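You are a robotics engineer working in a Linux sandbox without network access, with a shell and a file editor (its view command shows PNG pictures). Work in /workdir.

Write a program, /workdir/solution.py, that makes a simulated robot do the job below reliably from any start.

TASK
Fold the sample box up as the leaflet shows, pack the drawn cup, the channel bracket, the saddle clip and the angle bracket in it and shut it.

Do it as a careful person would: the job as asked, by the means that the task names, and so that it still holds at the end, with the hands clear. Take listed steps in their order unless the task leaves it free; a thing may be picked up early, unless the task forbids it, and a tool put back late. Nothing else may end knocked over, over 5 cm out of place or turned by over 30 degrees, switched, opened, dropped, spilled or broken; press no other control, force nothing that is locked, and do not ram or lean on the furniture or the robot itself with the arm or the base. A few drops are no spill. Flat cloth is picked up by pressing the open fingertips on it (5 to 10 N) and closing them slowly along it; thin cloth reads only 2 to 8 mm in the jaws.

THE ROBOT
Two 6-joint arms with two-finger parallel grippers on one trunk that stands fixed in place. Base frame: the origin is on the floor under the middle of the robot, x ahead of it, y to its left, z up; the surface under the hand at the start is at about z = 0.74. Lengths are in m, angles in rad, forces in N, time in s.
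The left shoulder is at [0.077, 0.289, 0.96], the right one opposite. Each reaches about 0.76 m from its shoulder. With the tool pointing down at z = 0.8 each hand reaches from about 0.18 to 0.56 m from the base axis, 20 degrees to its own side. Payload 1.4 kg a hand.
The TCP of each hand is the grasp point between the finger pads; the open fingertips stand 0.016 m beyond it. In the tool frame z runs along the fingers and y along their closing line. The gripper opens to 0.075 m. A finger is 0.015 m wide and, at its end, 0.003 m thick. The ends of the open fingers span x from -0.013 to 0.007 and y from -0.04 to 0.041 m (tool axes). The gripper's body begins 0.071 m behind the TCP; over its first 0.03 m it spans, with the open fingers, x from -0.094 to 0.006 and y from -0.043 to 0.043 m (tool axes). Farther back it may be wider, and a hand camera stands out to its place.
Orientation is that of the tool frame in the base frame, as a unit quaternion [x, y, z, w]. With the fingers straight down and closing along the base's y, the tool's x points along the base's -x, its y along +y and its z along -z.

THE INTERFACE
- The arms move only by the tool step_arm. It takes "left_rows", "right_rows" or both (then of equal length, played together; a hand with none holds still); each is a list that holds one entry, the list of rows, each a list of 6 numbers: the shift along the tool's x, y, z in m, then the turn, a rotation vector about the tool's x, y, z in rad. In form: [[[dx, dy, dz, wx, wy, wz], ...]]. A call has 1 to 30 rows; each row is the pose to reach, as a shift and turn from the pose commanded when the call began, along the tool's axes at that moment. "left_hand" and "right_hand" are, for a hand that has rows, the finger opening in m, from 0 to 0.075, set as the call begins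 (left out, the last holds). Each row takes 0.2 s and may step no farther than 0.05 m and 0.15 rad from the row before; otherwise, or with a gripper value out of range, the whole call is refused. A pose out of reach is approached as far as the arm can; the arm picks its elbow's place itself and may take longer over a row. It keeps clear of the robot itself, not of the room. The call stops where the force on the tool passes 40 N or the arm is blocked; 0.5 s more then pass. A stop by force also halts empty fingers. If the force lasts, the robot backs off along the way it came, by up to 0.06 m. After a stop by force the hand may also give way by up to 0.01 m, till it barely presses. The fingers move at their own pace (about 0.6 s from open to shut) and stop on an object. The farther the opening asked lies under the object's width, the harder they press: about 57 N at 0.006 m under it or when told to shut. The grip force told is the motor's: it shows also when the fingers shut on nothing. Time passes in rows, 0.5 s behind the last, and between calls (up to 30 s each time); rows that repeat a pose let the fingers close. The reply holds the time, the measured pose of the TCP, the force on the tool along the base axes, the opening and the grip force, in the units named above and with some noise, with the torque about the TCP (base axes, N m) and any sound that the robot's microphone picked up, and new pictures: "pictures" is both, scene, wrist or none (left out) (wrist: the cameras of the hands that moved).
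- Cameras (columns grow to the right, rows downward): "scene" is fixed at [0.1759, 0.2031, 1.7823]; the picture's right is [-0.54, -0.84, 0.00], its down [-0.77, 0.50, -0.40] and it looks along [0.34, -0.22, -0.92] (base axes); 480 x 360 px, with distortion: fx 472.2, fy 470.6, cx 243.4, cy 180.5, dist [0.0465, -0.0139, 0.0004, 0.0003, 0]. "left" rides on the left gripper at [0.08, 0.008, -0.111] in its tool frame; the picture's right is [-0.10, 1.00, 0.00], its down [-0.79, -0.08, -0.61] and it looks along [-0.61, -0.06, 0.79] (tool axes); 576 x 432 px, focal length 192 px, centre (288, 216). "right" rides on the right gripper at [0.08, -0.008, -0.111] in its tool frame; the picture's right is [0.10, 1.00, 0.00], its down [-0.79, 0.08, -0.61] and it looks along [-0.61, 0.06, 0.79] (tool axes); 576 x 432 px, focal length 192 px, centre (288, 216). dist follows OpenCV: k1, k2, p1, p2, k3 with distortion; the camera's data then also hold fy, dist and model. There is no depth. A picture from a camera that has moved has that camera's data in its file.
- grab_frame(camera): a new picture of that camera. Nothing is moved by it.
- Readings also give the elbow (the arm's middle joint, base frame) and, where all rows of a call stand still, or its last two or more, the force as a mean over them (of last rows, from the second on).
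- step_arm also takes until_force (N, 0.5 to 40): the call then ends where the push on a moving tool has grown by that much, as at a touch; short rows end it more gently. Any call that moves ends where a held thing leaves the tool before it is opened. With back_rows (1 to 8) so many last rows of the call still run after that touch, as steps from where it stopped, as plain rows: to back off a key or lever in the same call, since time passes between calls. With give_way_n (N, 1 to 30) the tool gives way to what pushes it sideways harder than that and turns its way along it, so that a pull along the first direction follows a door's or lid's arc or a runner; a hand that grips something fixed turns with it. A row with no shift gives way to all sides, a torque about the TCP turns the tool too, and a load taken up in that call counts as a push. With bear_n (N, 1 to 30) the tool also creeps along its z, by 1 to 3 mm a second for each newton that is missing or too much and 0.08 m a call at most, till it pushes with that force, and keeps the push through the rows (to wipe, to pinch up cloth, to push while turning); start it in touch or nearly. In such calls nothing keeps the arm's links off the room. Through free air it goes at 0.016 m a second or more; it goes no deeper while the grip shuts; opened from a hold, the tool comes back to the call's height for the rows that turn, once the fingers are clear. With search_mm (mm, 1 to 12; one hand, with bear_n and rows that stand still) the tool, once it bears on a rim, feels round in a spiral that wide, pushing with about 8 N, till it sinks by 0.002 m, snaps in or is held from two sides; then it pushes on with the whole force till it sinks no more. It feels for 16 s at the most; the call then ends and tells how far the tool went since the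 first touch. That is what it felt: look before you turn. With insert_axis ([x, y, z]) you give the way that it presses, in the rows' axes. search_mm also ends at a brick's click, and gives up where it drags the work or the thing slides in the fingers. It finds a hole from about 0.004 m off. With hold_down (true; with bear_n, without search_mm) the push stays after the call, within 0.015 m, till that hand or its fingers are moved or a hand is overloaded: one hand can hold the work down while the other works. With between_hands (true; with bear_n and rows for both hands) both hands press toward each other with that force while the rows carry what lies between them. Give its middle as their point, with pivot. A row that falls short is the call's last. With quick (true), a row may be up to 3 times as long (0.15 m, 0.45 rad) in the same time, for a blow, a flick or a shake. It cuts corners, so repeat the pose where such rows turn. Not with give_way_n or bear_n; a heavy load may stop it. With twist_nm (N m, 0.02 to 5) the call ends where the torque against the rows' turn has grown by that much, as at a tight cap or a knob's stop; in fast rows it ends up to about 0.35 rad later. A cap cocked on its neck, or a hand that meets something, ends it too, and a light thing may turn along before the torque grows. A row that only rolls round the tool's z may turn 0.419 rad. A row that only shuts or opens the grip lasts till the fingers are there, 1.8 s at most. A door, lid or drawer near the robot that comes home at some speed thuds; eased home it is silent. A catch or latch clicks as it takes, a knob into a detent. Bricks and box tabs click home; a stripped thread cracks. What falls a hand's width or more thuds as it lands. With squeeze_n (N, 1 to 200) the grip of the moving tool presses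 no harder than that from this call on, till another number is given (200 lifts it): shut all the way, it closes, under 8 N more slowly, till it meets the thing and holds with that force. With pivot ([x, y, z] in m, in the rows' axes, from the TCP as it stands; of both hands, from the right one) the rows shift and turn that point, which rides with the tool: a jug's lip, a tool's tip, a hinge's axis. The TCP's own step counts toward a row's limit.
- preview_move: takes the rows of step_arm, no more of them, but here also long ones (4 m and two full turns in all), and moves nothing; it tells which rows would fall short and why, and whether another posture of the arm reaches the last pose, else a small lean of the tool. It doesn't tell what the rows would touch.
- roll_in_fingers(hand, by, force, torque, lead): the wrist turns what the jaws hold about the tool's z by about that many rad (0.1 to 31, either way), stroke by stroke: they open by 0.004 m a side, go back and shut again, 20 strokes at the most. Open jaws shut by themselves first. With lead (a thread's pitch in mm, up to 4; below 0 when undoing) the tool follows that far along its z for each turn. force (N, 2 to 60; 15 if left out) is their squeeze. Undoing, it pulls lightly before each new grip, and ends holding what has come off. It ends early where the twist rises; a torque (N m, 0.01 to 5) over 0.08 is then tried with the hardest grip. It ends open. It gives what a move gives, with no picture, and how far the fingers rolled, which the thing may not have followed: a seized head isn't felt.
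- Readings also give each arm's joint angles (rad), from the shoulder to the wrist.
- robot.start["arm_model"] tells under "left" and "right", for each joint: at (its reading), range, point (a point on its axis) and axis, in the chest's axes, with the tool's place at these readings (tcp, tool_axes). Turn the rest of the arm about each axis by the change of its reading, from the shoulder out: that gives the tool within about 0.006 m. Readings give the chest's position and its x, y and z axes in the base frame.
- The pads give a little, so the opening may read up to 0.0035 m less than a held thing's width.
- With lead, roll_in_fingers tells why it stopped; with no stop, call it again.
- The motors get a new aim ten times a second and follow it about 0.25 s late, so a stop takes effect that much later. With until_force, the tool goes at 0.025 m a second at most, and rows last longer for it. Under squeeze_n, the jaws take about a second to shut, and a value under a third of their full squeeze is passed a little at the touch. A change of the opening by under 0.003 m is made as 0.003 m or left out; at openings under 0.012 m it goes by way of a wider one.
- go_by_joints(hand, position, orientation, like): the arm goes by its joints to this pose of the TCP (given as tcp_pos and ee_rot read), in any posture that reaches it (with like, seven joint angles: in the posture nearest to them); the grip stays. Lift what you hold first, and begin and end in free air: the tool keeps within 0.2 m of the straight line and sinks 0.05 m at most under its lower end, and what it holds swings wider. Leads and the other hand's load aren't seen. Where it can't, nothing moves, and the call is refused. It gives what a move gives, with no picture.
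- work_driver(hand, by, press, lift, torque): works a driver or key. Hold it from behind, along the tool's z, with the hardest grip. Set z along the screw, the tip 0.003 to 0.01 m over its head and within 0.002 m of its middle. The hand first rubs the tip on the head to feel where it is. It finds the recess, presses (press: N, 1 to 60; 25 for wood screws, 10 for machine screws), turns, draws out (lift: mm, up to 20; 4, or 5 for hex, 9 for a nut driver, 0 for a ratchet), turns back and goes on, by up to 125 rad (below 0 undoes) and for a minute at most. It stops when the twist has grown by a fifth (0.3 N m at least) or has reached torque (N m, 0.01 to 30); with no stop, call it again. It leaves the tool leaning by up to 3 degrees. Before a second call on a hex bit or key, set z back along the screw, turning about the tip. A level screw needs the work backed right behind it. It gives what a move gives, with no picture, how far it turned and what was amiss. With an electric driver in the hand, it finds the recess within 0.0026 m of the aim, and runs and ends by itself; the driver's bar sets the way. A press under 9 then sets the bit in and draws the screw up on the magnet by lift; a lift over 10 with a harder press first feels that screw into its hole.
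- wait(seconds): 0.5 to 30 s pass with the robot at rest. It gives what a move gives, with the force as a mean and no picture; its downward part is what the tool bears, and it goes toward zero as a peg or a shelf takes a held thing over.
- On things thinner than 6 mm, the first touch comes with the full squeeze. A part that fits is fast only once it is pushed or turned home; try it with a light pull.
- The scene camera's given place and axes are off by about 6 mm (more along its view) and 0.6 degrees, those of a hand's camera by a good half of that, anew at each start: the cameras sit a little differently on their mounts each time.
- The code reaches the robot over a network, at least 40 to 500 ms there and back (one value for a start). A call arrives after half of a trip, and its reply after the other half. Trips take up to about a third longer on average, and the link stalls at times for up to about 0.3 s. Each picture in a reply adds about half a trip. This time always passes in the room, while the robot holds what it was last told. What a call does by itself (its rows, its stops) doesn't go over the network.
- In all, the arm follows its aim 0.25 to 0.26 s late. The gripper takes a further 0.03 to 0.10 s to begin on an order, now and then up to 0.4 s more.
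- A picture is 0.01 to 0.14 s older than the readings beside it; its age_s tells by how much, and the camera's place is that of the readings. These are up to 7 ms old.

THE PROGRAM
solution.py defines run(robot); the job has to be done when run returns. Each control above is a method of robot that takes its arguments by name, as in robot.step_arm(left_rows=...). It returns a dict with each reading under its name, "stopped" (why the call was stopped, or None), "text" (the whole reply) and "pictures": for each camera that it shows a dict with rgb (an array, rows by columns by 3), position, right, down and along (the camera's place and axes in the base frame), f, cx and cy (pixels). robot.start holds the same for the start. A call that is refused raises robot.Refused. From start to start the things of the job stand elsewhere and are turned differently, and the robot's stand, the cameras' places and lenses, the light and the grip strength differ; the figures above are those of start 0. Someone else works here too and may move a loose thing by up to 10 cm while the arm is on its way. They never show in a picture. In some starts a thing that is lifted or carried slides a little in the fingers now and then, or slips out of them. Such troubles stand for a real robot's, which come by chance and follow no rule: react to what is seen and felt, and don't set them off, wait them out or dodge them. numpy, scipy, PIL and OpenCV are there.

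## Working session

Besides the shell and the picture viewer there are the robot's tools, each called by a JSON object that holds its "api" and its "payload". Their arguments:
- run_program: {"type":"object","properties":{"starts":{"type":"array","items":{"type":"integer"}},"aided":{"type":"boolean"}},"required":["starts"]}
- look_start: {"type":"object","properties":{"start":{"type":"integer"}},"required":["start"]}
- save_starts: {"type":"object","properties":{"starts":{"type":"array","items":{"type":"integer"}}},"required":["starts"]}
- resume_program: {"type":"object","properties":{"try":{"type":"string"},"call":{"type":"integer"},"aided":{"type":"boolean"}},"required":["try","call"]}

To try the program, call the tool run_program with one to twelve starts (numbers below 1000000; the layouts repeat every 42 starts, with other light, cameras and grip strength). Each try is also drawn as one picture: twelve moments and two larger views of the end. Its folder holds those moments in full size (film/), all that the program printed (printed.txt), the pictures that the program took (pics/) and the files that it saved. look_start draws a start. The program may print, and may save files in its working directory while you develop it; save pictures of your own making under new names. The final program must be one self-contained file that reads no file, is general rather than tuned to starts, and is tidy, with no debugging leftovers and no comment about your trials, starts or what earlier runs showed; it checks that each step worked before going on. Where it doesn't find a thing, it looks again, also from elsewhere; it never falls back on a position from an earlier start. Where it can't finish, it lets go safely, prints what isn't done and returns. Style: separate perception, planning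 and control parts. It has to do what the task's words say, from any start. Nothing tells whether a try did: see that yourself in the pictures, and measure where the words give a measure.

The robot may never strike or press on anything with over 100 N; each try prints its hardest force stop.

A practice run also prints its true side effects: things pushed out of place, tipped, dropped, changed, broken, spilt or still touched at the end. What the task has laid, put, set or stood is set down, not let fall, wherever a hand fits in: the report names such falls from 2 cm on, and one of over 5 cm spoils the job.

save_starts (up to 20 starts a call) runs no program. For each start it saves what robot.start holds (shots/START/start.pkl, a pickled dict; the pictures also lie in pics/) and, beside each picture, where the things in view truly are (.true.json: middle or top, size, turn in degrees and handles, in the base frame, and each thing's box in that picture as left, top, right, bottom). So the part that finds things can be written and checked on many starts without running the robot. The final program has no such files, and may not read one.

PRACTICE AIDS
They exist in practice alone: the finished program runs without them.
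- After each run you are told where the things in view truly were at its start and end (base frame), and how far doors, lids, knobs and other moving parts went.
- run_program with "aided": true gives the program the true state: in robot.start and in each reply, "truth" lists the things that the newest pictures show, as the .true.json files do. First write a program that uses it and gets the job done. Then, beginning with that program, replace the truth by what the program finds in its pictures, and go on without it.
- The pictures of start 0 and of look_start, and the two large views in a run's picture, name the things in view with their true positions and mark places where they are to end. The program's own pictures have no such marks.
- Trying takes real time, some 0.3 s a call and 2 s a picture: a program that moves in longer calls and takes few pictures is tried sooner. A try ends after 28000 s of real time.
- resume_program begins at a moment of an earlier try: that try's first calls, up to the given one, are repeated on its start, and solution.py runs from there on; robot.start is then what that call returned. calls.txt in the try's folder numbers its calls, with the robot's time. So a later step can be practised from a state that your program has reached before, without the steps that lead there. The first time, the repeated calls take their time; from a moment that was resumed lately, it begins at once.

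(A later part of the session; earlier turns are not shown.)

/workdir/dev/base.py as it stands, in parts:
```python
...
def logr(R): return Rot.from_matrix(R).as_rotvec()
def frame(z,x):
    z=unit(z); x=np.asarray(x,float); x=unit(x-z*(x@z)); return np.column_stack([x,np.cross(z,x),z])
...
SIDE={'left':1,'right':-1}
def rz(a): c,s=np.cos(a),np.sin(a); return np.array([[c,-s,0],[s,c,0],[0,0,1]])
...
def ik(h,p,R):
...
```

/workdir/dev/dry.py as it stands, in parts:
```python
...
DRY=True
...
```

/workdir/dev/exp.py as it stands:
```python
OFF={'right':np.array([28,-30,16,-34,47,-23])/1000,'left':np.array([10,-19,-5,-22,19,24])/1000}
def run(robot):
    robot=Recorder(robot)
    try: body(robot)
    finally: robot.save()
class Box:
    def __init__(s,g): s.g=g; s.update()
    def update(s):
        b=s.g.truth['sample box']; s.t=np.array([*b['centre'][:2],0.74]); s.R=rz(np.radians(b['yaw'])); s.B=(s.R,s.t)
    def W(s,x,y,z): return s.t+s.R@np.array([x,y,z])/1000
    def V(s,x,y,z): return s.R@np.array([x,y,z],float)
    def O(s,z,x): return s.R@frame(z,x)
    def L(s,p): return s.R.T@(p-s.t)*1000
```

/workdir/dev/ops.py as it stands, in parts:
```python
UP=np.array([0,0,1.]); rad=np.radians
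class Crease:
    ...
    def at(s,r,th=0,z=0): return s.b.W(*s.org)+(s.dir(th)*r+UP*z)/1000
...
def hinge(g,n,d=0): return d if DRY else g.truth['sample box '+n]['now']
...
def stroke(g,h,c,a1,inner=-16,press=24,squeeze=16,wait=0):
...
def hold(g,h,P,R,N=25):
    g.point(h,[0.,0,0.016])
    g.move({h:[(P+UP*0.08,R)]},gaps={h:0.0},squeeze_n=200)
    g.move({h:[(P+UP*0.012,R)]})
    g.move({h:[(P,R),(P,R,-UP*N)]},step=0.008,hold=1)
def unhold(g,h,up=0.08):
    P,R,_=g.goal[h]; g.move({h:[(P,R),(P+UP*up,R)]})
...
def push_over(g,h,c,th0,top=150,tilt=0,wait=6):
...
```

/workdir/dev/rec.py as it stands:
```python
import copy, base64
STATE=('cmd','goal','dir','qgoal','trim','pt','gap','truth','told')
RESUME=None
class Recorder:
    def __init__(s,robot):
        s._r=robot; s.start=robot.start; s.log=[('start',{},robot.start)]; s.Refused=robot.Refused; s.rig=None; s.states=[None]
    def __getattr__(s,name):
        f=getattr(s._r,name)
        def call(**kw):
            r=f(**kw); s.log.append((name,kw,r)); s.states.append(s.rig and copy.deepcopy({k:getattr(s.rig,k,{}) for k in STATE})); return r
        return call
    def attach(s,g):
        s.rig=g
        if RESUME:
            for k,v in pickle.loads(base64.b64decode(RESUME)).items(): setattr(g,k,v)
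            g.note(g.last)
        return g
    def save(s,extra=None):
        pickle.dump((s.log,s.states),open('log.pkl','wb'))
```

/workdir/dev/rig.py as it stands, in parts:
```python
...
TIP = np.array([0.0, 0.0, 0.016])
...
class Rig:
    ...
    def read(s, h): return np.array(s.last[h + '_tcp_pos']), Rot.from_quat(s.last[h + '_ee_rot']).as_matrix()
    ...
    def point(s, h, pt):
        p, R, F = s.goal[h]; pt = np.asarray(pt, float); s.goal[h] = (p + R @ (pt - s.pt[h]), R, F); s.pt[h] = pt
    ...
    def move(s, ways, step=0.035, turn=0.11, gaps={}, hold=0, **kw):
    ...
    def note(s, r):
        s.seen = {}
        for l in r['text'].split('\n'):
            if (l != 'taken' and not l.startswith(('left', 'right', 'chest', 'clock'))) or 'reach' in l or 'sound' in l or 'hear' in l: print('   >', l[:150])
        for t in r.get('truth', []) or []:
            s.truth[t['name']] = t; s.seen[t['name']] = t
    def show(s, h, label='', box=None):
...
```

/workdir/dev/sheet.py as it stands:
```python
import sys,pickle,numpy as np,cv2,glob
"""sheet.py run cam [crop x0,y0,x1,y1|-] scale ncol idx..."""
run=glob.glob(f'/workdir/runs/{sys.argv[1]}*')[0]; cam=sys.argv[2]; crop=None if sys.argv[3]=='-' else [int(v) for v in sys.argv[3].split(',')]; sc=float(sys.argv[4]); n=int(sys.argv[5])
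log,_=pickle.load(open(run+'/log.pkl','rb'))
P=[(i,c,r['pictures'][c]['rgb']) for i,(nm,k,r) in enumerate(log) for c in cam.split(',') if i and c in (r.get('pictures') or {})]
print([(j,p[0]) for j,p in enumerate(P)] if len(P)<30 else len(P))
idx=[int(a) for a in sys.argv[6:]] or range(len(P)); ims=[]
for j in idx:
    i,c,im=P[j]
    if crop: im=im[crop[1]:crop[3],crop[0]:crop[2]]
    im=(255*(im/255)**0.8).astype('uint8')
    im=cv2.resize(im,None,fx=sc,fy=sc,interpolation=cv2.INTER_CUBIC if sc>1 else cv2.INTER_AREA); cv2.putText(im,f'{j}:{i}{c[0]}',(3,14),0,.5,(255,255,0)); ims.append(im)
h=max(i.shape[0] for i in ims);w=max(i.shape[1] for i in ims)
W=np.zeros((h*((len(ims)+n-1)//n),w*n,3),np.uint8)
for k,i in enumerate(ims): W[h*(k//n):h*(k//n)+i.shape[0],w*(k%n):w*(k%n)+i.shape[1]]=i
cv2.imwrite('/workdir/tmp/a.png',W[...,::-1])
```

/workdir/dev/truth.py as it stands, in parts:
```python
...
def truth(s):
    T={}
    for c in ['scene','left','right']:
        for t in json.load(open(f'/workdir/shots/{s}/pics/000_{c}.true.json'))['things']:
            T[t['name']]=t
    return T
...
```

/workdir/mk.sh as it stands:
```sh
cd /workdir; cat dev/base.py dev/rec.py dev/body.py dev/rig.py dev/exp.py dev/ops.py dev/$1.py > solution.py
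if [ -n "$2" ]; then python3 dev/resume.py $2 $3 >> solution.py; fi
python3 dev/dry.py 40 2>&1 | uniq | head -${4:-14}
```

{"api": "resume_program", "payload": {"try": "runs/028_start40", "call": 171, "aided": true}}

```text
start 40: the program ran to its end; ended at 631 s after 171 calls; force stops 0; side effects: none; picture: runs/029_start40/film.png
truly, at the start (base frame, m): sample box middle [0.407, -0.031, 0.741], turned -6.0 degrees; drawn cup middle [0.383, -0.358, 0.749], turned 87.0 degrees; sample box inside top [0.407, -0.029, 0.743], turned -6.0 degrees; channel bracket middle [0.32, -0.323, 0.749], turned 113.0 degrees; saddle clip middle [0.374, 0.359, 0.749], turned -81.0 degrees; angle bracket middle [0.492, 0.403, 0.749], turned 139.0 degrees; sample box left front ear middle [0.284, -0.126, 0.741], turned to -0.0 degrees (shut 90.0, open 0.0); sample box front wall middle [0.395, -0.137, 0.741], turned to -0.0 degrees (shut 90.0, open 0.0); sample box left side middle [0.295, -0.019, 0.741], turned to 0.0 degrees (shut 90.0, open 0.0); sample box wall top middle [0.392, -0.166, 0.741], turned to -0.0 degrees (shut 90.0, open 0.0); sample box inner wall middle [0.389, -0.194, 0.741], turned to -0.0 degrees (shut 90.0, open 0.0); sample box left back ear middle [0.307, 0.087, 0.741], turned to 0.0 degrees (shut 90.0, open 0.0); sample box left lid wing middle [0.328, 0.191, 0.741], turned to 0.0 degrees (shut 90.0, open 0.0); sample box right front ear middle [0.507, -0.149, 0.741], turned to -0.0 degrees (shut 90.0, open 0.0); sample box back wall middle [0.418, 0.076, 0.741], turned to -0.0 degrees (shut 90.0, open 0.0); sample box right side middle [0.518, -0.042, 0.741], turned to 0.0 degrees (shut 90.0, open 0.0)
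truly, at the end (base frame, m): sample box middle [0.39, -0.048, 0.742], turned 12.0 degrees; drawn cup middle [0.383, -0.358, 0.749], turned 87.0 degrees; sample box inside top [0.39, -0.046, 0.743], turned 12.0 degrees; saddle clip middle [0.374, 0.359, 0.749], turned -81.0 degrees; angle bracket middle [0.492, 0.403, 0.749], turned 139.0 degrees; sample box back wall middle [0.367, 0.057, 0.742], turned to -0.0 degrees (shut 90.0, open 0.0); sample box left back ear middle [0.317, 0.018, 0.766], turned to 88.3 degrees (shut 90.0, open 0.0); sample box lid middle [0.346, 0.157, 0.741], turned to 0.0 degrees (shut 90.0, open 0.0); sample box lid flap middle [0.325, 0.252, 0.742], turned to 0.2 degrees (shut 90.0, open 0.0); sample box right back ear middle [0.43, 0.044, 0.767], turned to 85.2 degrees (shut 90.0, open 0.0); sample box left lid wing middle [0.246, 0.139, 0.742], turned to 0.1 degrees (shut 90.0, open 0.0); sample box right lid wing middle [0.443, 0.181, 0.747], turned to 16.6 degrees (shut 90.0, open 0.0); sample box left side middle [0.306, -0.066, 0.767], turned to 91.5 degrees (shut 90.0, open 0.0); sample box right side middle [0.475, -0.029, 0.767], turned to 89.5 degrees (shut 90.0, open 0.0); sample box wall top middle [0.407, -0.124, 0.792], turned to 92.5 degrees (shut 90.0, open 0.0); sample box inner wall middle [0.406, -0.121, 0.767], turned to 86.6 degrees (shut 90.0, open 0.0)
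truly, parts that move: sample box left front ear turns from 90 (shut) to 0 (open) degrees: -0 at the start, -74.7 to 148.6 on the way, 89.6 at the end; sample box front wall turns from 90 (shut) to 0 (open) degrees: -0 at the start, -0.3 to 90.7 on the way, 89.5 at the end; sample box left side turns from 90 (shut) to 0 (open) degrees: 0 at the start, 0 to 159.8 on the way, 91.5 at the end; sample box wall top turns from 90 (shut) to 0 (open) degrees: -0 at the start, -0 to 98.2 on the way, 92.5 at the end; sample box inner wall turns from 90 (shut) to 0 (open) degrees: -0 at the start, -0.4 to 109.2 on the way, 86.6 at the end; sample box left back ear turns from 90 (shut) to 0 (open) degrees: 0 at the start, -74.7 to 153.2 on the way, 88.3 at the end; sample box left lid wing turns from 90 (shut) to 0 (open) degrees: 0 at the start, 0 to 3.2 on the way, 0.1 at the end; sample box right front ear turns from 90 (shut) to 0 (open) degrees: -0 at the start, -11.6 to 150.1 on the way, 89.6 at the end
s so far: 1
   > left hand out of reach, approached as far as the arm can: row 7 (row 7: the arm would meet the robot's body; short by 0.003 m and 0.017 rad)
   > stops so far: 1
   > stops so far: 1
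   > stops so far: 1
   > stops so far: 1
open l t518 tip -34,216,37 err 28,-27,27 gap 69.8 0  (0.391, -0.046, 0.742, 13.0, 0)
   > stops so far: 1
   > stops so far: 1
   > stops so far: 1
   > stops so far: 1
   > stops so far: 1
   > stops so far: 1
   > stops so far: 1
   > stops so far: 1
   > stops so far: 1
   > stops so far: 1
   > stops so far: 1
   > stops so far: 1
   > stops so far: 1
   > stops so far: 1
   > stops so far: 1
   > stops so far: 1
   > stops so far: 1
   > stops so far: 1
   > stops so far: 1
   > stops so far: 1
   > stops so far: 1
   > stops so far: 1
top t14.0 n5.6 l t546 tip -57,233,13 err -6,-10,3 gap 69.8 0  (0.392, -0.046, 0.741, 13.0, 0)
   > stops so far: 1
   > stops so far: 1
released l t551 tip -91,226,89 err 11,-17,13 gap 69.8 0  
   > stops so far: 1
   > stops so far: 1
   > stops so far: 1
   > stops so far: 1
   > stops so far: 2
   > stopped in row 13 (right hand): the arm was blocked (hand on something outside); the commanded pose is now the measured one
STOP stopped in row 13 (right hand): the arm was blocked (hand on something outside); the commanded pose is now the measured one
   > stops so far: 2
   > stops so far: 2
   > stops so far: 2
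   > stops so far: 2
   > stops so far: 2
   > stops so far: 2
   > stops so far: 2
   > stops so far: 2
   > stops so far: 2
open l t580 tip 17,257,34 err 29,-9,24 gap 69.8 0 lbe=88 ls=92 (0.39, -0.048, 0.742, 12.0, 0)
   > stops so far: 2
   > stops so far: 2
   > stops so far: 2
   > stops so far: 2
   > stops so far: 2
   > stops so far: 2
   > stops so far: 2
   > stops so far: 2
   > stops so far: 2
open l t600 tip 17,260,35 err 29,-6,25 gap 69.8 0  
   > stops so far: 2
   > stops so far: 2
   > stops so far: 2
   > stops so far: 2
   > stops so far: 2
   > stops so far: 2
   > stops so far: 2
   > stops so far: 2
   > stops so far: 2
   > stops so far: 2
   > stops so far: 2
   > stops so far: 2
   > stops so far: 2
   > stops so far: 2
   > stops so far: 2
   > stops so far: 2
   > stops so far: 2
   > stops so far: 2
   > stops so far: 2
top t7.3 n10.0 l t625 tip 18,256,34 err 30,-12,5 gap 69.8 0  (0.39, -0.047, 0.741, 12.0, 0)
   > stops so far: 2
   > stops so far: 2
released l t628 tip 4,297,95 err 16,-9,19 gap 69.8 0  
   > stops so far: 2
   > stops so far: 2
```

```bash
cd /workdir && sed -i "s/'chest', 'clock'/'chest', 'clock', 'stops so'/" dev/rig.py; grep -v 'stops so far' runs/029_start40/printed.txt | head -24
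```

```text
   > heard: click, click
rim10 r t328 tip 1,-79,52 err 1,-2,-2 gap 0.0 44 fw=90 iw=98 lbe=-41 lfe=90 ls=90 rfe=90 rs=89 wt=81 (0.388, -0.047, 0.741, -3.0, 0)
rim20 r t330 tip 1,-80,51 err 1,-2,-3 gap 0.0 45 iw=94 wt=86 
rim30 r t333 tip -1,-80,47 err -1,-3,-7 gap 0.0 44 iw=88 wt=92 
!! jump 4 0
free r t338 tip -1,-80,72 err -1,-2,-2 gap 0.0 45  
off l t365 tip -62,74,77 err -0,-2,-0 gap 24.1 0 lbe=90 (0.382, -0.045, 0.742, 1.0, 0)
off l t386 tip 51,75,76 err -3,-0,-2 gap 24.1 0 rbe=86 (0.383, -0.045, 0.742, 1.0, 0)
   > stopped in row 12 (right hand): the arm was blocked; the commanded pose is now the measured one
STOP stopped in row 12 (right hand): the arm was blocked; the commanded pose is now the measured one
open l t422 tip 58,245,5 err -4,2,-4 gap 69.8 0 rlw=3 (0.383, -0.044, 0.742, 1.0, 0)
open l t443 tip 65,247,4 err 2,4,-5 gap 69.8 0 rlw=17 (0.383, -0.044, 0.741, 2.0, 0)
top t0.0 n-0.8 l t472 tip 44,245,5 err -7,2,-5 gap 69.8 0  (0.389, -0.046, 0.742, 14.0, 0)
released l t475 tip 103,244,74 err 0,1,-3 gap 69.8 0  
   > left hand out of reach, approached as far as the arm can: row 3 (row 3: the arm would meet the robot's body; short by 0.008 m and 0.035 rad)
open l t496 tip -28,218,35 err 34,-25,26 gap 69.8 0  (0.391, -0.046, 0.741, 13.0, 0)
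   > left hand out of reach, approached as far as the arm can: row 7 (row 7: the arm would meet the robot's body; short by 0.003 m and 0.017 rad)
open l t518 tip -34,216,37 err 28,-27,27 gap 69.8 0  (0.391, -0.046, 0.742, 13.0, 0)
top t14.0 n5.6 l t546 tip -57,233,13 err -6,-10,3 gap 69.8 0  (0.392, -0.046, 0.741, 13.0, 0)
released l t551 tip -91,226,89 err 11,-17,13 gap 69.8 0  
   > stopped in row 13 (right hand): the arm was blocked (hand on something outside); the commanded pose is now the measured one
STOP stopped in row 13 (right hand): the arm was blocked (hand on something outside); the commanded pose is now the measured one
open l t580 tip 17,257,34 err 29,-9,24 gap 69.8 0 lbe=88 ls=92 (0.39, -0.048, 0.742, 12.0, 0)
open l t600 tip 17,260,35 err 29,-6,25 gap 69.8 0  
```

View /workdir/runs/029_start40/film.png

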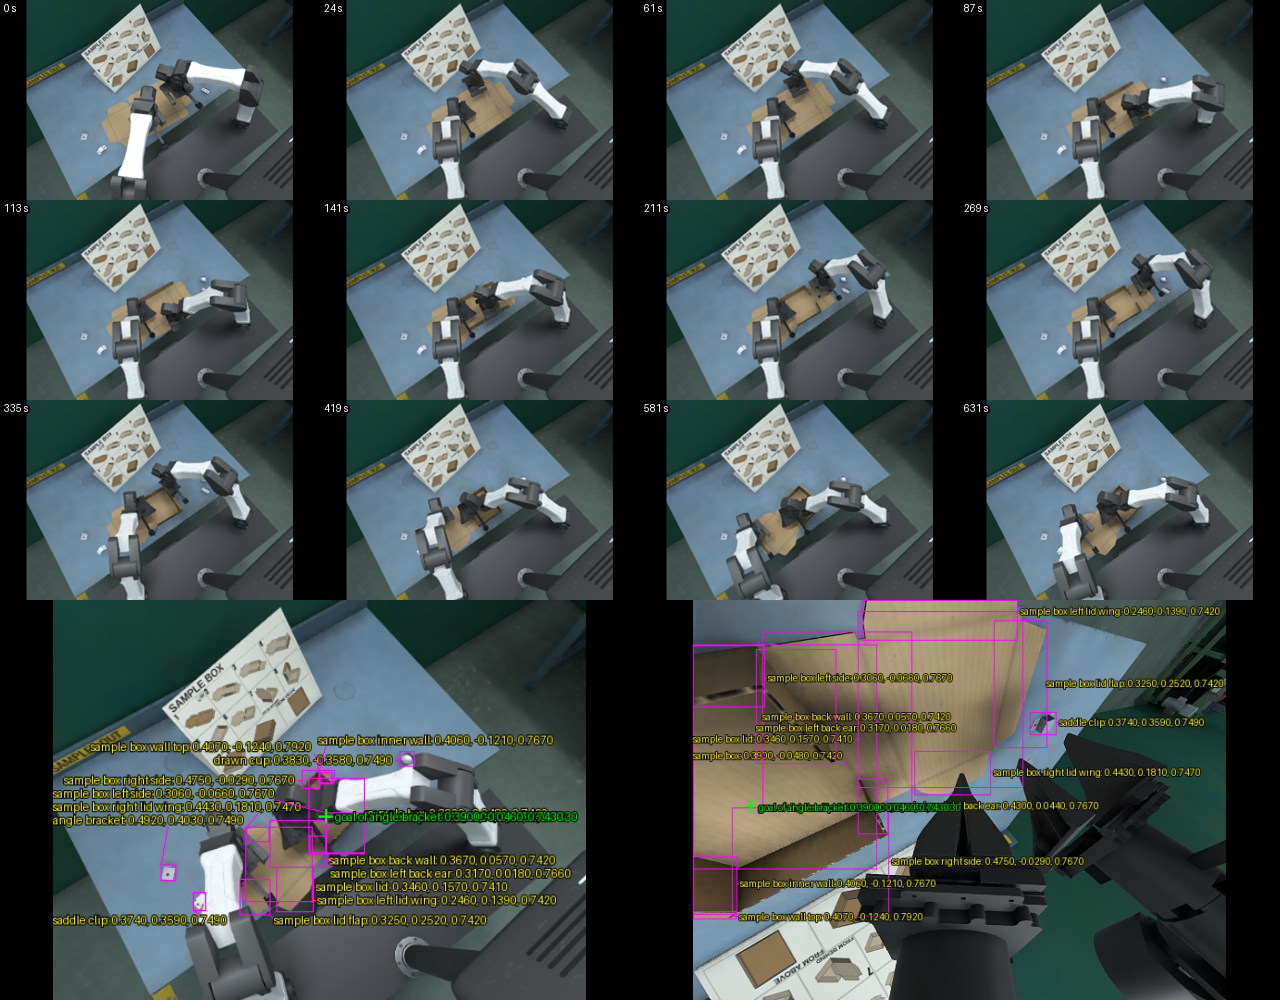

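```bash
cd /workdir && cat > tmp/dev.py <<'E'
import sys,glob
exec(open('/workdir/dev/base.py').read())
log,st=pickle.load(open(glob.glob(f'/workdir/runs/{sys.argv[1]}*')[0]+'/log.pkl','rb'))
best={h:0 for h in SIDE}
for i,((n,k,r),s) in enumerate(zip(log,st)):
    if not s: continue
    for h in SIDE:
        if h+'_rows' not in k: continue
        p,R=s['cmd'][h]; d=np.array(r[h+'_tcp_pos'])-p; a=logr(Rot.from_quat(r[h+'_ee_rot']).as_matrix()@R.T)
        if r['stopped']:
            rows=np.array(k[h+'_rows'][0]); print(i,h,r['stopped'][:30],len(rows),'shift',np.linalg.norm(rows[:,:3],axis=1).round(3),'turn',np.linalg.norm(rows[:,3:],axis=1).round(2),r[h+'_ft_force'])
        elif np.linalg.norm(d)>0.04: print(i,h,(d*1000).round(),round(np.linalg.norm(a),2),(ik(h,p,R)[0]-np.delete(r[h+'_joint angles'],2)).round(2),r[h+'_ft_force'])
E
python3 tmp/dev.py 029
```

```text
7 right [10. 13. 46.] 0.08 [ 0.    0.1   0.04 -0.08  0.05 -0.01] [-1.1, -0.7, 20.7]
8 right [13. 21. 63.] 0.11 [ 0.    0.13  0.06 -0.12  0.08 -0.01] [-0.3, 0.4, 30.3]
14 right [33. 37. 54.] 0.24 [ 0.    0.09  0.05  0.02  0.19 -0.05] [-1.1, -0.6, 22.4]
36 right stopped in row 12 (right hand) 12 shift [0.006 0.011 0.029 0.049 0.068 0.088 0.107 0.126 0.145 0.164 0.183 0.183] turn [0.   0.   0.06 0.12 0.18 0.24 0.3  0.36 0.42 0.48 0.54 0.54] [0.5, 0.2, 1.6]
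43 left [17. -5. 54.] 0.05 [-0.    0.11  0.05 -0.11 -0.01 -0.03] [1.6, 0.2, 24.9]
44 left [16. -5. 54.] 0.05 [-0.    0.11  0.05 -0.11 -0.01 -0.03] [-0.8, 0.7, 26.1]
45 left [ 48. -13.  41.] 0.17 [-0.    0.08  0.05  0.03 -0.02  0.  ] [-1.8, -0.1, 21.1]
52 left [18. -5. 56.] 0.05 [-0.01  0.11  0.05 -0.11 -0.01 -0.02] [-0.8, -0.6, 26.8]
53 left [18. -5. 56.] 0.05 [-0.01  0.11  0.05 -0.11 -0.01 -0.02] [-1.8, 0.0, 26.3]
54 left [ 93. -19.  50.] 0.35 [ 0.    0.07  0.07  0.21 -0.07  0.03] [2.4, 0.6, 15.4]
61 left [54. -3.  3.] 0.2 [ 0.01  0.01  0.04  0.15 -0.04  0.02] [6.4, 0.2, 3.4]
62 left [43.  2. -5.] 0.16 [ 0.01 -0.01  0.03  0.13 -0.05  0.01] [6.5, 1.5, 0.7]
87 left [ 44. -18.  17.] 0.17 [-0.01  0.07  0.06  0.02 -0.1   0.  ] [-1.4, 0.9, 6.7]
88 left [ 41. -19.  18.] 0.16 [-0.01  0.07  0.06  0.01 -0.09 -0.  ] [-1.5, 0.4, 13.4]
89 left [ 37. -16.  22.] 0.15 [-0.02  0.08  0.04  0.02 -0.06 -0.03] [-1.3, -0.4, 0.9]
91 left [ 33. -15.  18.] 0.14 [-0.02  0.03  0.05  0.03 -0.08  0.  ] [1.8, -1.4, 0.7]
92 left [ 35. -16.  21.] 0.15 [-0.01  0.05  0.05  0.02 -0.08  0.01] [-2.1, 0.4, 1.3]
93 left [ 40. -18.  18.] 0.17 [-0.02  0.06  0.05  0.03 -0.09  0.01] [0.6, -0.8, 1.5]
94 left [ 41. -17.  16.] 0.17 [-0.01  0.06  0.05  0.03 -0.08  0.01] [-0.8, 0.2, 1.9]
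95 left [ 41. -17.  15.] 0.16 [-0.    0.06  0.05  0.03 -0.08  0.  ] [-0.7, 0.5, 0.6]
96 left [ 72. -27.  21.] 0.28 [-0.    0.1   0.08  0.06 -0.14  0.02] [-0.7, 0.7, 9.3]
97 left [ 68. -28.  22.] 0.26 [-0.01  0.1   0.08  0.04 -0.14  0.01] [-1.2, -0.5, 12.5]
98 left [ 52. -21.  33.] 0.21 [-0.03  0.13  0.05  0.03 -0.07 -0.04] [-1.4, 0.0, 1.0]
99 left [ 42. -18.  24.] 0.2 [-0.04  0.11  0.04  0.05 -0.07 -0.03] [0.2, -0.2, -1.4]
100 left [ 45. -20.  22.] 0.2 [-0.02  0.06  0.06  0.05 -0.1   0.  ] [1.3, 0.0, -0.5]
101 left [ 51. -23.  26.] 0.21 [-0.02  0.08  0.06  0.04 -0.1   0.  ] [0.2, 0.0, 1.0]
102 left [ 56. -23.  22.] 0.22 [-0.02  0.09  0.06  0.04 -0.11 -0.  ] [0.6, 0.3, 1.2]
103 left [ 59. -23.  18.] 0.24 [-0.02  0.08  0.07  0.05 -0.12  0.  ] [0.4, 0.7, 2.2]
104 left [ 57. -20.  15.] 0.22 [-0.02  0.06  0.07  0.06 -0.13 -0.  ] [1.3, -3.2, -2.4]
105 left [ 42. -19.  30.] 0.18 [-0.03  0.07  0.05  0.03 -0.09  0.01] [-1.8, 0.9, 0.6]
106 left [ 41. -20.  31.] 0.19 [-0.03  0.07  0.05  0.06 -0.09  0.01] [-0.4, -0.3, -1.6]
107 left [ 41. -19.  31.] 0.2 [-0.04  0.07  0.04  0.06 -0.11 -0.  ] [0.3, -0.8, -1.4]
108 left [ 40. -18.  28.] 0.2 [-0.03  0.07  0.04  0.06 -0.1  -0.01] [-0.9, -0.3, -0.9]
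109 left [ 40. -18.  26.] 0.2 [-0.04  0.07  0.04  0.06 -0.11 -0.01] [0.1, -0.3, -1.6]
110 left [ 40. -19.  33.] 0.2 [-0.04  0.1   0.04  0.04 -0.09 -0.02] [-1.8, 0.8, -0.4]
111 left [ 45. -20.  33.] 0.21 [-0.04  0.1   0.04  0.05 -0.09 -0.02] [-2.7, -0.2, 0.1]
112 left [ 44. -20.  31.] 0.22 [-0.04  0.11  0.04  0.05 -0.09 -0.03] [-2.1, 0.5, 0.4]
113 left [ 45. -20.  29.] 0.22 [-0.04  0.11  0.04  0.05 -0.09 -0.03] [-3.4, 1.0, 0.9]
114 left [ 46. -20.  30.] 0.21 [-0.04  0.11  0.04  0.05 -0.08 -0.03] [-3.3, 0.8, 0.0]
115 left [ 42. -20.  33.] 0.2 [-0.04  0.12  0.04  0.03 -0.08 -0.04] [-3.0, 0.5, 0.6]
116 left [ 46. -21.  35.] 0.2 [-0.04  0.12  0.05  0.03 -0.07 -0.03] [-4.1, 0.6, 0.8]
117 left [ 49. -21.  34.] 0.21 [-0.04  0.12  0.05  0.03 -0.08 -0.03] [-2.7, 0.1, 2.0]
118 left [ 55. -23.  29.] 0.22 [-0.03  0.12  0.06  0.03 -0.08 -0.02] [-0.7, -0.2, 0.6]
119 left [ 46. -21.  30.] 0.19 [-0.03  0.11  0.05  0.03 -0.06 -0.03] [-2.3, -0.4, -0.2]
120 left [ 46. -21.  32.] 0.19 [-0.03  0.11  0.06  0.01 -0.06 -0.03] [-0.2, -0.3, -0.1]
122 left [ 47. -21.  33.] 0.19 [-0.03  0.11  0.06  0.02 -0.06 -0.03] [-0.8, 0.4, -0.4]
123 left [ 44. -20.  27.] 0.2 [-0.03  0.08  0.06  0.04 -0.09 -0.01] [0.6, -0.6, 0.1]
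124 left [ 33. -17.  24.] 0.19 [-0.04  0.07  0.03  0.06 -0.09 -0.02] [0.3, 0.5, -1.5]
125 left [ 32. -20.  34.] 0.21 [-0.06  0.15  0.01  0.05 -0.01 -0.03] [-4.3, 0.2, -0.9]
129 right stopped in row 13 (right hand) 13 shift [0.006 0.011 0.031 0.052 0.073 0.094 0.115 0.136 0.156 0.177 0.197 0.216 0.216] turn [0.   0.   0.06 0.13 0.19 0.26 0.33 0.39 0.46 0.53 0.59 0.66 0.66] [-1.2, -1.8, 1.9]
130 left [ 47. -21.  37.] 0.23 [-0.06  0.15  0.03  0.05 -0.01 -0.04] [-0.1, -0.4, 0.7]
131 left [ 51. -21.  37.] 0.22 [-0.06  0.15  0.04  0.04 -0.01 -0.04] [-0.7, 0.4, 1.1]
132 left [ 55. -23.  32.] 0.23 [-0.07  0.15  0.04  0.04  0.01 -0.04] [0.9, -0.3, -0.3]
133 left [ 55. -24.  31.] 0.22 [-0.07  0.15  0.04  0.04  0.02 -0.04] [0.2, 0.7, -0.1]
134 left [ 50. -24.  27.] 0.2 [-0.06  0.13  0.04  0.04  0.02 -0.04] [1.8, -0.2, -1.4]
135 left [ 62. -30.  44.] 0.24 [-0.06  0.18  0.06 -0.01  0.05 -0.03] [-1.9, 0.7, 10.5]
136 left [ 66. -34.  43.] 0.26 [-0.06  0.17  0.06  0.01  0.05 -0.04] [0.2, -0.6, 8.5]
137 left [36. 10. 53.] 0.17 [-0.01  0.16  0.04 -0.09 -0.14  0.03] [-3.0, 7.1, 6.3]
138 left [ 44. -17.  35.] 0.2 [-0.03  0.12  0.05  0.02 -0.05 -0.02] [-0.1, 0.5, -1.1]
139 left [ 44. -21.  34.] 0.21 [-0.06  0.13  0.03  0.04 -0.01 -0.04] [3.6, -0.9, -0.6]
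140 left [ 53. -22.  39.] 0.23 [-0.06  0.16  0.03  0.04 -0.01 -0.04] [-0.3, -0.6, 1.1]
141 left [ 58. -22.  32.] 0.23 [-0.06  0.15  0.04  0.04  0.   -0.05] [-1.9, 1.0, 1.2]
142 left [ 55. -23.  27.] 0.21 [-0.06  0.12  0.05  0.04  0.01 -0.04] [1.7, -0.6, -0.7]
143 left [ 51. -22.  27.] 0.21 [-0.06  0.13  0.04  0.04  0.01 -0.03] [-2.2, -1.7, 0.0]
144 left [ 62. -30.  44.] 0.24 [-0.05  0.17  0.06 -0.01  0.05 -0.03] [-1.4, 0.7, 10.4]
145 left [ 66. -34.  44.] 0.25 [-0.06  0.17  0.06  0.01  0.06 -0.04] [-1.4, -0.5, 8.1]
146 left [27. 21. 63.] 0.17 [ 0.    0.15  0.04 -0.16 -0.17  0.04] [-3.8, 8.2, 7.3]
147 left [ 44. -16.  35.] 0.2 [-0.03  0.11  0.06  0.   -0.07 -0.02] [-0.4, 0.2, -0.2]
148 left [ 44. -22.  34.] 0.2 [-0.06  0.13  0.04  0.04 -0.01 -0.04] [0.8, 0.5, -0.9]
149 left [ 54. -22.  40.] 0.23 [-0.06  0.16  0.04  0.03 -0.01 -0.04] [0.2, -0.4, 1.6]
150 left [ 58. -22.  33.] 0.23 [-0.06  0.15  0.05  0.03 -0.   -0.03] [0.3, 0.8, 1.1]
151 left [ 51. -23.  28.] 0.21 [-0.06  0.13  0.04  0.03  0.   -0.04] [2.6, -0.5, -0.9]
152 left [ 47. -22.  28.] 0.2 [-0.06  0.13  0.03  0.03  0.01 -0.04] [-2.2, -0.7, -0.5]
153 left [ 43. -19.  41.] 0.2 [-0.05  0.14  0.03  0.03 -0.03 -0.02] [-0.8, 0.1, 1.0]
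154 left [ 40. -19.  37.] 0.2 [-0.05  0.13  0.02  0.05 -0.03 -0.02] [0.1, -0.2, -1.4]
155 left [ 42. -21.  39.] 0.21 [-0.05  0.13  0.03  0.04 -0.02 -0.02] [2.8, 1.0, -0.7]
156 left [ 39. -20.  36.] 0.2 [-0.05  0.13  0.02  0.05 -0.02 -0.02] [0.7, 0.5, -2.3]
157 left [ 38. -20.  35.] 0.2 [-0.05  0.13  0.02  0.05 -0.02 -0.02] [0.0, 0.9, -1.2]
158 left [ 42. -19.  43.] 0.21 [-0.05  0.15  0.03  0.02 -0.04 -0.02] [-2.7, 2.5, 0.9]
159 left [ 44. -20.  43.] 0.22 [-0.04  0.15  0.03  0.03 -0.02 -0.01] [-1.3, 0.3, 0.0]
160 left [ 45. -21.  41.] 0.22 [-0.04  0.15  0.03  0.04 -0.03 -0.01] [-1.2, 1.1, 0.9]
161 left [ 46. -21.  40.] 0.22 [-0.04  0.15  0.04  0.03 -0.03 -0.01] [-2.8, 1.8, 0.2]
162 left [ 46. -21.  40.] 0.22 [-0.04  0.15  0.03  0.04 -0.03 -0.02] [-2.0, 1.5, 0.8]
163 left [ 44. -19.  42.] 0.2 [-0.04  0.14  0.04  0.01 -0.04 -0.01] [-2.6, 1.8, 0.3]
164 left [ 46. -19.  44.] 0.21 [-0.04  0.14  0.04  0.02 -0.05 -0.02] [0.5, 1.2, 0.3]
165 left [ 45. -18.  44.] 0.21 [-0.04  0.14  0.04  0.01 -0.05 -0.01] [-1.5, 1.2, -0.5]
167 left [ 45. -19.  44.] 0.21 [-0.04  0.14  0.04  0.02 -0.05 -0.01] [-1.8, 1.1, 0.6]
168 left [ 41. -22.  36.] 0.2 [-0.06  0.13  0.04  0.03 -0.04 -0.04] [2.2, -1.6, -0.3]
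169 left [ 29. -20.  33.] 0.2 [-0.06  0.14  0.01  0.05 -0.03 -0.04] [-0.2, -0.1, -2.1]
171 left [ 29. -20.  33.] 0.2 [-0.06  0.14  0.01  0.05 -0.03 -0.04] [1.4, 0.0, -1.5]
```

```bash
cd /workdir && head -3 runs/029_start40/calls.txt; grep -n "386\.\|385\." runs/029_start40/calls.txt; python3 - <<'E'
import pickle
log,st=pickle.load(open('runs/029_start40/log.pkl','rb'))
print([(i,r['clock']) for i,(n,k,r) in enumerate(log) if 383<r['clock']<390])
E
```

```text
1 2.2 s step_arm
2 4.2 s step_arm
3 7.1 s step_arm
200:200 385.3 s step_arm
201:201 386.3 s step_arm
[(28, 384.1), (29, 385.3), (30, 386.3)]
```

```bash
cd /workdir && cat >> dev/ops.py <<'E'
def slide(g,h,b,t,yaw):
    g.point(h,TIP); R=b.O([0,0,-1],[-1,0,0]); P=b.W(0,-78.2,36)
    g.move({h:[(P+UP*0.05,R)]},gaps={h:0.035},squeeze_n=30)
    g.move({h:[(P,R)]},step=0.015); g.move({h:[(P,R)]},gaps={h:0.0},hold=6)
    Rn=rz(rad(yaw)); P=np.array([*t,0.74])+Rn@[0,-0.0782,0.036]; R=Rn@frame([0,0,-1],[-1,0,0])
    g.move({h:[(P,R)]},step=0.02); g.move({h:[(P,R)]},gaps={h:0.035},hold=2,squeeze_n=200)
    g.move({h:[(P+UP*0.08,R)]},pictures='wrist');g.show(h,'slid',b.B)
    if DRY: g.truth['sample box']['centre']=t; g.truth['sample box']['yaw']=yaw
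    b.update()
E
cat > dev/e9.py <<'E'
def body(robot):
    global V,G
    g=G=robot.attach(Rig(robot,OFF)); b=Box(g); W,O=b.W,b.O
    h='left';g.point(h,TIP)
    g.move({h:[(W(40,200,110),O([0,0,-1],[0,1,0]))]})
    unhold(g,'right',0.04)
    slide(g,'right',b,(0.395,-0.15),0)
    R=O([0.27,0.85,-1],[-1,-0.13,0]); g.move({'right':[(W(-13,150,110),R)]})
    hold(g,'right',W(-13,150,3),R)
    for sx,n in ((1,'right lid wing'),(-1,'left lid wing')):
        c=Crease(b,(sx*82.1,243),(sx,0),(0,1),42.9,lean=10)
        g.point(h,TIP); g.move({h:[(c.at(20,0,75),c.R(0))]})
        stroke(g,h,c,15,inner=-20,wait=2);stroke(g,h,c,24,inner=-20,wait=2)
        push_over(g,h,c,max(10,hinge(g,n,15)),top=165)
    c=Crease(b,(-12,285.7),(0,1),(-1,0),42.8)
    g.point(h,TIP); g.move({h:[(c.at(20,0,75),c.R(0))]})
    unhold(g,'right',0.01); hold(g,'right',W(-13,166,3),R,25)
    stroke(g,h,c,15,inner=-20,wait=2);stroke(g,h,c,24,inner=-20,wait=2)
    push_over(g,h,c,max(10,hinge(g,'lid flap',15)),top=125)
    unhold(g,'right',0.1)
    g.move({h:[g.goal[h]]},pictures='both')
E
sh mk.sh e9 029 30 30
```

```text
slid open open top t0.0 n-1.2 released open open top t0.0 n0.1 released open open !! near 1 2 0.03 shelf 0.091
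!! near 0 1 0.03 shelf 0.091
top t0.0 n-0.9 released 
```

{"api": "resume_program", "payload": {"try": "runs/029_start40", "call": 201, "aided": true}}

```text
start 40: the program ran to its end; ended at 643 s after 143 calls; force stops 0; side effects: none; picture: runs/030_start40/film.png
truly, at the start (base frame, m): sample box middle [0.407, -0.031, 0.741], turned -6.0 degrees; drawn cup middle [0.383, -0.358, 0.749], turned 87.0 degrees; sample box inside top [0.407, -0.029, 0.743], turned -6.0 degrees; channel bracket middle [0.32, -0.323, 0.749], turned 113.0 degrees; saddle clip middle [0.374, 0.359, 0.749], turned -81.0 degrees; angle bracket middle [0.492, 0.403, 0.749], turned 139.0 degrees; sample box left front ear middle [0.284, -0.126, 0.741], turned to -0.0 degrees (shut 90.0, open 0.0); sample box front wall middle [0.395, -0.137, 0.741], turned to -0.0 degrees (shut 90.0, open 0.0); sample box left side middle [0.295, -0.019, 0.741], turned to 0.0 degrees (shut 90.0, open 0.0); sample box wall top middle [0.392, -0.166, 0.741], turned to -0.0 degrees (shut 90.0, open 0.0); sample box inner wall middle [0.389, -0.194, 0.741], turned to -0.0 degrees (shut 90.0, open 0.0); sample box left back ear middle [0.307, 0.087, 0.741], turned to 0.0 degrees (shut 90.0, open 0.0); sample box left lid wing middle [0.328, 0.191, 0.741], turned to 0.0 degrees (shut 90.0, open 0.0); sample box right front ear middle [0.507, -0.149, 0.741], turned to -0.0 degrees (shut 90.0, open 0.0); sample box back wall middle [0.418, 0.076, 0.741], turned to -0.0 degrees (shut 90.0, open 0.0); sample box right side middle [0.518, -0.042, 0.741], turned to 0.0 degrees (shut 90.0, open 0.0)
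truly, at the end (base frame, m): sample box middle [0.399, -0.169, 0.742], turned -6.0 degrees; drawn cup middle [0.383, -0.358, 0.749], turned 87.0 degrees; sample box inside top [0.4, -0.167, 0.743], turned -6.0 degrees; channel bracket middle [0.32, -0.323, 0.749], turned 113.0 degrees; saddle clip middle [0.374, 0.359, 0.749], turned -81.0 degrees; angle bracket middle [0.492, 0.403, 0.749], turned 139.0 degrees; sample box lid flap middle [0.429, 0.129, 0.758], turned to 50.5 degrees (shut 90.0, open 0.0); sample box lid middle [0.42, 0.039, 0.741], turned to 0.0 degrees (shut 90.0, open 0.0); sample box left lid wing middle [0.32, 0.053, 0.747], turned to 16.7 degrees (shut 90.0, open 0.0); sample box right lid wing middle [0.521, 0.032, 0.745], turned to 9.2 degrees (shut 90.0, open 0.0); sample box back wall middle [0.41, -0.062, 0.742], turned to -0.0 degrees (shut 90.0, open 0.0); sample box left back ear middle [0.35, -0.085, 0.767], turned to 89.1 degrees (shut 90.0, open 0.0); sample box right back ear middle [0.465, -0.094, 0.767], turned to 85.0 degrees (shut 90.0, open 0.0); sample box right side middle [0.486, -0.178, 0.767], turned to 89.3 degrees (shut 90.0, open 0.0); sample box left side middle [0.313, -0.16, 0.767], turned to 90.2 degrees (shut 90.0, open 0.0); sample box wall top middle [0.392, -0.247, 0.792], turned to 91.5 degrees (shut 90.0, open 0.0)
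truly, parts that move: sample box left front ear turns from 90 (shut) to 0 (open) degrees: -0 at the start, -0 to 89.6 on the way, 89.6 at the end; sample box front wall turns from 90 (shut) to 0 (open) degrees: -0 at the start, -0 to 89.7 on the way, 89.4 at the end; sample box left side turns from 90 (shut) to 0 (open) degrees: 0 at the start, 0 to 90.9 on the way, 90.2 at the end; sample box wall top turns from 90 (shut) to 0 (open) degrees: -0 at the start, -0 to 93 on the way, 91.5 at the end; sample box inner wall turns from 90 (shut) to 0 (open) degrees: -0 at the start, -0 to 103.1 on the way, 87.7 at the end; sample box left back ear turns from 90 (shut) to 0 (open) degrees: 0 at the start, -40.7 to 153.2 on the way, 89.1 at the end; sample box left lid wing turns from 90 (shut) to 0 (open) degrees: 0 at the start, 0 to 36.4 on the way, 16.7 at the end; sample box right front ear turns from 90 (shut) to 0 (open) degrees: -0 at the start, -0 to -0 on the way, -0 at the end
slid r t404 tip 8,-186,116 err -1,-3,-0 gap 35.3 0  (0.396, -0.152, 0.742, 0.0, 0)
open l t433 tip 59,249,6 err -3,6,-4 gap 70.2 0 rbe=86 rlw=9 
   > stopped in row 20 (left hand): the arm was blocked; the commanded pose is now the measured one
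STOP stopped in row 20 (left hand): the arm was blocked; the commanded pose is now the measured one
open l t453 tip 57,245,4 err -5,2,-5 gap 69.8 0 rlw=19 (0.399, -0.151, 0.741, 0.0, 0)
top t0.0 n-0.2 l t481 tip 40,247,4 err -11,4,-8 gap 70.2 0 rlw=9 (0.4, -0.151, 0.741, 2.0, 0)
released l t485 tip 98,244,68 err -4,1,-8 gap 70.2 0  
open l t507 tip -73,245,7 err -11,2,-2 gap 69.8 0 llw=7 (0.4, -0.15, 0.742, 2.0, 0)
open l t528 tip -76,246,9 err -14,3,-1 gap 69.8 0 llw=16 (0.401, -0.15, 0.742, 2.0, 0)
top t0.0 n-0.0 l t556 tip -45,238,8 err 5,-5,-4 gap 69.8 0  (0.399, -0.157, 0.741, -6.0, 0)
released l t559 tip -100,241,76 err 2,-2,-0 gap 69.8 0  (0.399, -0.157, 0.742, -6.0, 0)
open l t591 tip -15,270,8 err -3,4,-2 gap 69.8 0 lf=8 (0.399, -0.155, 0.742, -6.0, 0)
open l t611 tip -21,275,7 err -9,9,-3 gap 70.2 0 lf=18 (0.399, -0.152, 0.742, -6.0, 0)
top t3.4 n-0.2 l t636 tip -15,267,29 err -3,-1,0 gap 70.2 1 lf=88 (0.399, -0.169, 0.741, -6.0, 0)
released l t639 tip -13,308,74 err -1,2,-2 gap 70.2 0 lf=50 (0.399, -0.169, 0.742, -6.0, 0)
```

```bash
cd /workdir && python3 dev/sheet.py 030 left - 0.7 4 0 1 2 3 5 6 9 10; python3 - <<'E'
exec(open('dev/base.py').read())
log,st=pickle.load(open('runs/030_start40/log.pkl','rb'))
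for i in list(range(12,52,1)):
    n,k,r=log[i]; s=st[i]
    if i in (14,15,16,17) or i>25 and i<48: print(i,r['clock'],'R',np.round(r['right_tcp_pos'],3),np.round(r['right_ft_force']),'L',np.round(r['left_tcp_pos'],3),np.round(r['left_ft_force']),'goal',s['goal']['left'][0].round(3),s['goal']['left'][2].round(1),r['left_finger_gap'])
E
```

```text
[(0, 22), (1, 31), (2, 53), (3, 55), (4, 65), (5, 74), (6, 96), (7, 98), (8, 112), (9, 120), (10, 139), (11, 141), (12, 143)]
14 413.5 R [ 0.376 -0.021  0.749] [-1. -2. 26.] L [0.492 0.091 0.784] [-2.  0.  2.] goal [0.458 0.091 0.766] [0. 0. 0.] 0.0698
15 414.7 R [ 0.376 -0.021  0.749] [-0. -1. 26.] L [0.492 0.09  0.764] [ 0. -0. -0.] goal [0.458 0.091 0.746] [0. 0. 0.] 0.0698
16 415.9 R [ 0.376 -0.021  0.749] [-1. -1. 26.] L [0.492 0.094 0.762] [-7.  3.  0.] goal [0.458 0.091 0.746] [0. 0. 0.] 0.0698
17 416.6 R [ 0.376 -0.021  0.749] [-2. -1. 26.] L [0.494 0.089 0.764] [ 3. -2. -2.] goal [0.458 0.091 0.746] [0. 0. 0.] 0.0698
26 437.1 R [ 0.376 -0.021  0.749] [-1. -2. 26.] L [0.496 0.09  0.764] [-2.  0.  1.] goal [0.458 0.091 0.746] [0. 0. 0.] 0.0702
27 437.9 R [ 0.376 -0.021  0.749] [-0. -2. 26.] L [0.492 0.094 0.762] [ 3. -2. -1.] goal [0.458 0.091 0.746] [0. 0. 0.] 0.0702
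28 440.5 R [ 0.376 -0.021  0.749] [ 0. -1. 26.] L [0.493 0.094 0.755] [ 1. -1. 25.] goal [0.458 0.091 0.743] [  0.   0. -24.] 0.0706
29 447.0 R [ 0.376 -0.021  0.749] [ 0. -2. 26.] L [0.491 0.094 0.755] [-1. -0. 23.] goal [0.458 0.091 0.743] [  0.   0. -24.] 0.0659
30 452.1 R [ 0.382 -0.012  0.761] [1. 0. 2.] L [0.499 0.09  0.768] [ 0. -1. -0.] goal [0.458 0.091 0.743] [  0.   0. -24.] 0.036
31 453.4 R [ 0.382 -0.014  0.759] [-0.  0.  2.] L [0.477 0.094 0.771] [ 1.  0. -1.] goal [0.458 0.091 0.75 ] [0. 0. 0.] 0.0698
32 454.8 R [ 0.382 -0.014  0.759] [-0.  1.  1.] L [0.485 0.094 0.784] [-6.  2.  1.] goal [0.53  0.092 0.771] [0. 0. 0.] 0.0702
33 456.0 R [ 0.382 -0.014  0.759] [-0.  0.  2.] L [0.487 0.092 0.762] [-0.  1.  3.] goal [0.528 0.092 0.744] [0. 0. 0.] 0.0702
34 456.9 R [ 0.382 -0.014  0.759] [-0. -1.  1.] L [0.488 0.093 0.762] [ 3. -2.  1.] goal [0.528 0.092 0.744] [0. 0. 0.] 0.0698
35 457.6 R [ 0.382 -0.014  0.759] [0. 0. 2.] L [0.489 0.093 0.76 ] [ 4. -2.  2.] goal [0.528 0.092 0.744] [0. 0. 0.] 0.0698
36 458.5 R [ 0.382 -0.014  0.759] [-1.  0.  2.] L [0.491 0.093 0.76 ] [-3.  0.  0.] goal [0.528 0.092 0.744] [0. 0. 0.] 0.0698
37 459.7 R [ 0.381 -0.014  0.759] [-1. -0.  3.] L [0.467 0.096 0.761] [ 7. -2.  4.] goal [0.522 0.092 0.744] [-7.6  0.  -2.6] 0.0706
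38 460.7 R [ 0.38  -0.014  0.759] [1. 0. 2.] L [0.446 0.1   0.765] [ 6. -2.  5.] goal [0.519 0.092 0.751] [-8.2  0.  -1.7] 0.0702
39 461.7 R [ 0.38  -0.014  0.759] [ 0. -1.  1.] L [0.442 0.101 0.765] [ 3. -1.  2.] goal [0.514 0.092 0.758] [-5.3  0.  -3.9] 0.0702
40 462.7 R [ 0.38  -0.014  0.759] [-1. -0.  2.] L [0.44  0.102 0.765] [ 4. -3. -1.] goal [0.508 0.092 0.765] [-3.4  0.  -3.6] 0.0702
41 463.7 R [ 0.38  -0.014  0.759] [-1. -0.  3.] L [0.435 0.103 0.764] [ 3. -1. -0.] goal [0.501 0.092 0.77 ] [-2.1  0.  -4.5] 0.0702
42 464.9 R [ 0.38  -0.014  0.759] [ 0. -1.  3.] L [0.449 0.095 0.787] [ 3. -1. -1.] goal [0.492 0.092 0.773] [-1.   0.   1.7] 0.0702
43 465.9 R [ 0.38  -0.014  0.759] [-0. -0.  3.] L [0.442 0.094 0.791] [ 5. -1. -1.] goal [0.483 0.092 0.774] [-1.   0.   2.4] 0.0702
44 467.0 R [ 0.38  -0.014  0.759] [0. 1. 2.] L [0.434 0.094 0.79 ] [ 5. -2. -1.] goal [0.476 0.092 0.774] [-1.   0.   2.4] 0.0702
45 468.0 R [ 0.38  -0.014  0.759] [1. 0. 3.] L [0.428 0.093 0.788] [ 2. -1. -1.] goal [0.47  0.092 0.772] [-1.   0.   2.5] 0.0702
46 469.0 R [ 0.38  -0.014  0.759] [ 0. -0.  3.] L [0.419 0.094 0.785] [ 2.  0. -1.] goal [0.464 0.092 0.769] [-1.5  0.   2.1] 0.0702
47 470.0 R [ 0.38  -0.014  0.759] [-1.  0.  2.] L [0.409 0.097 0.779] [ 4. -2. -2.] goal [0.458 0.092 0.765] [-1.6  0.   1.5] 0.0702
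```

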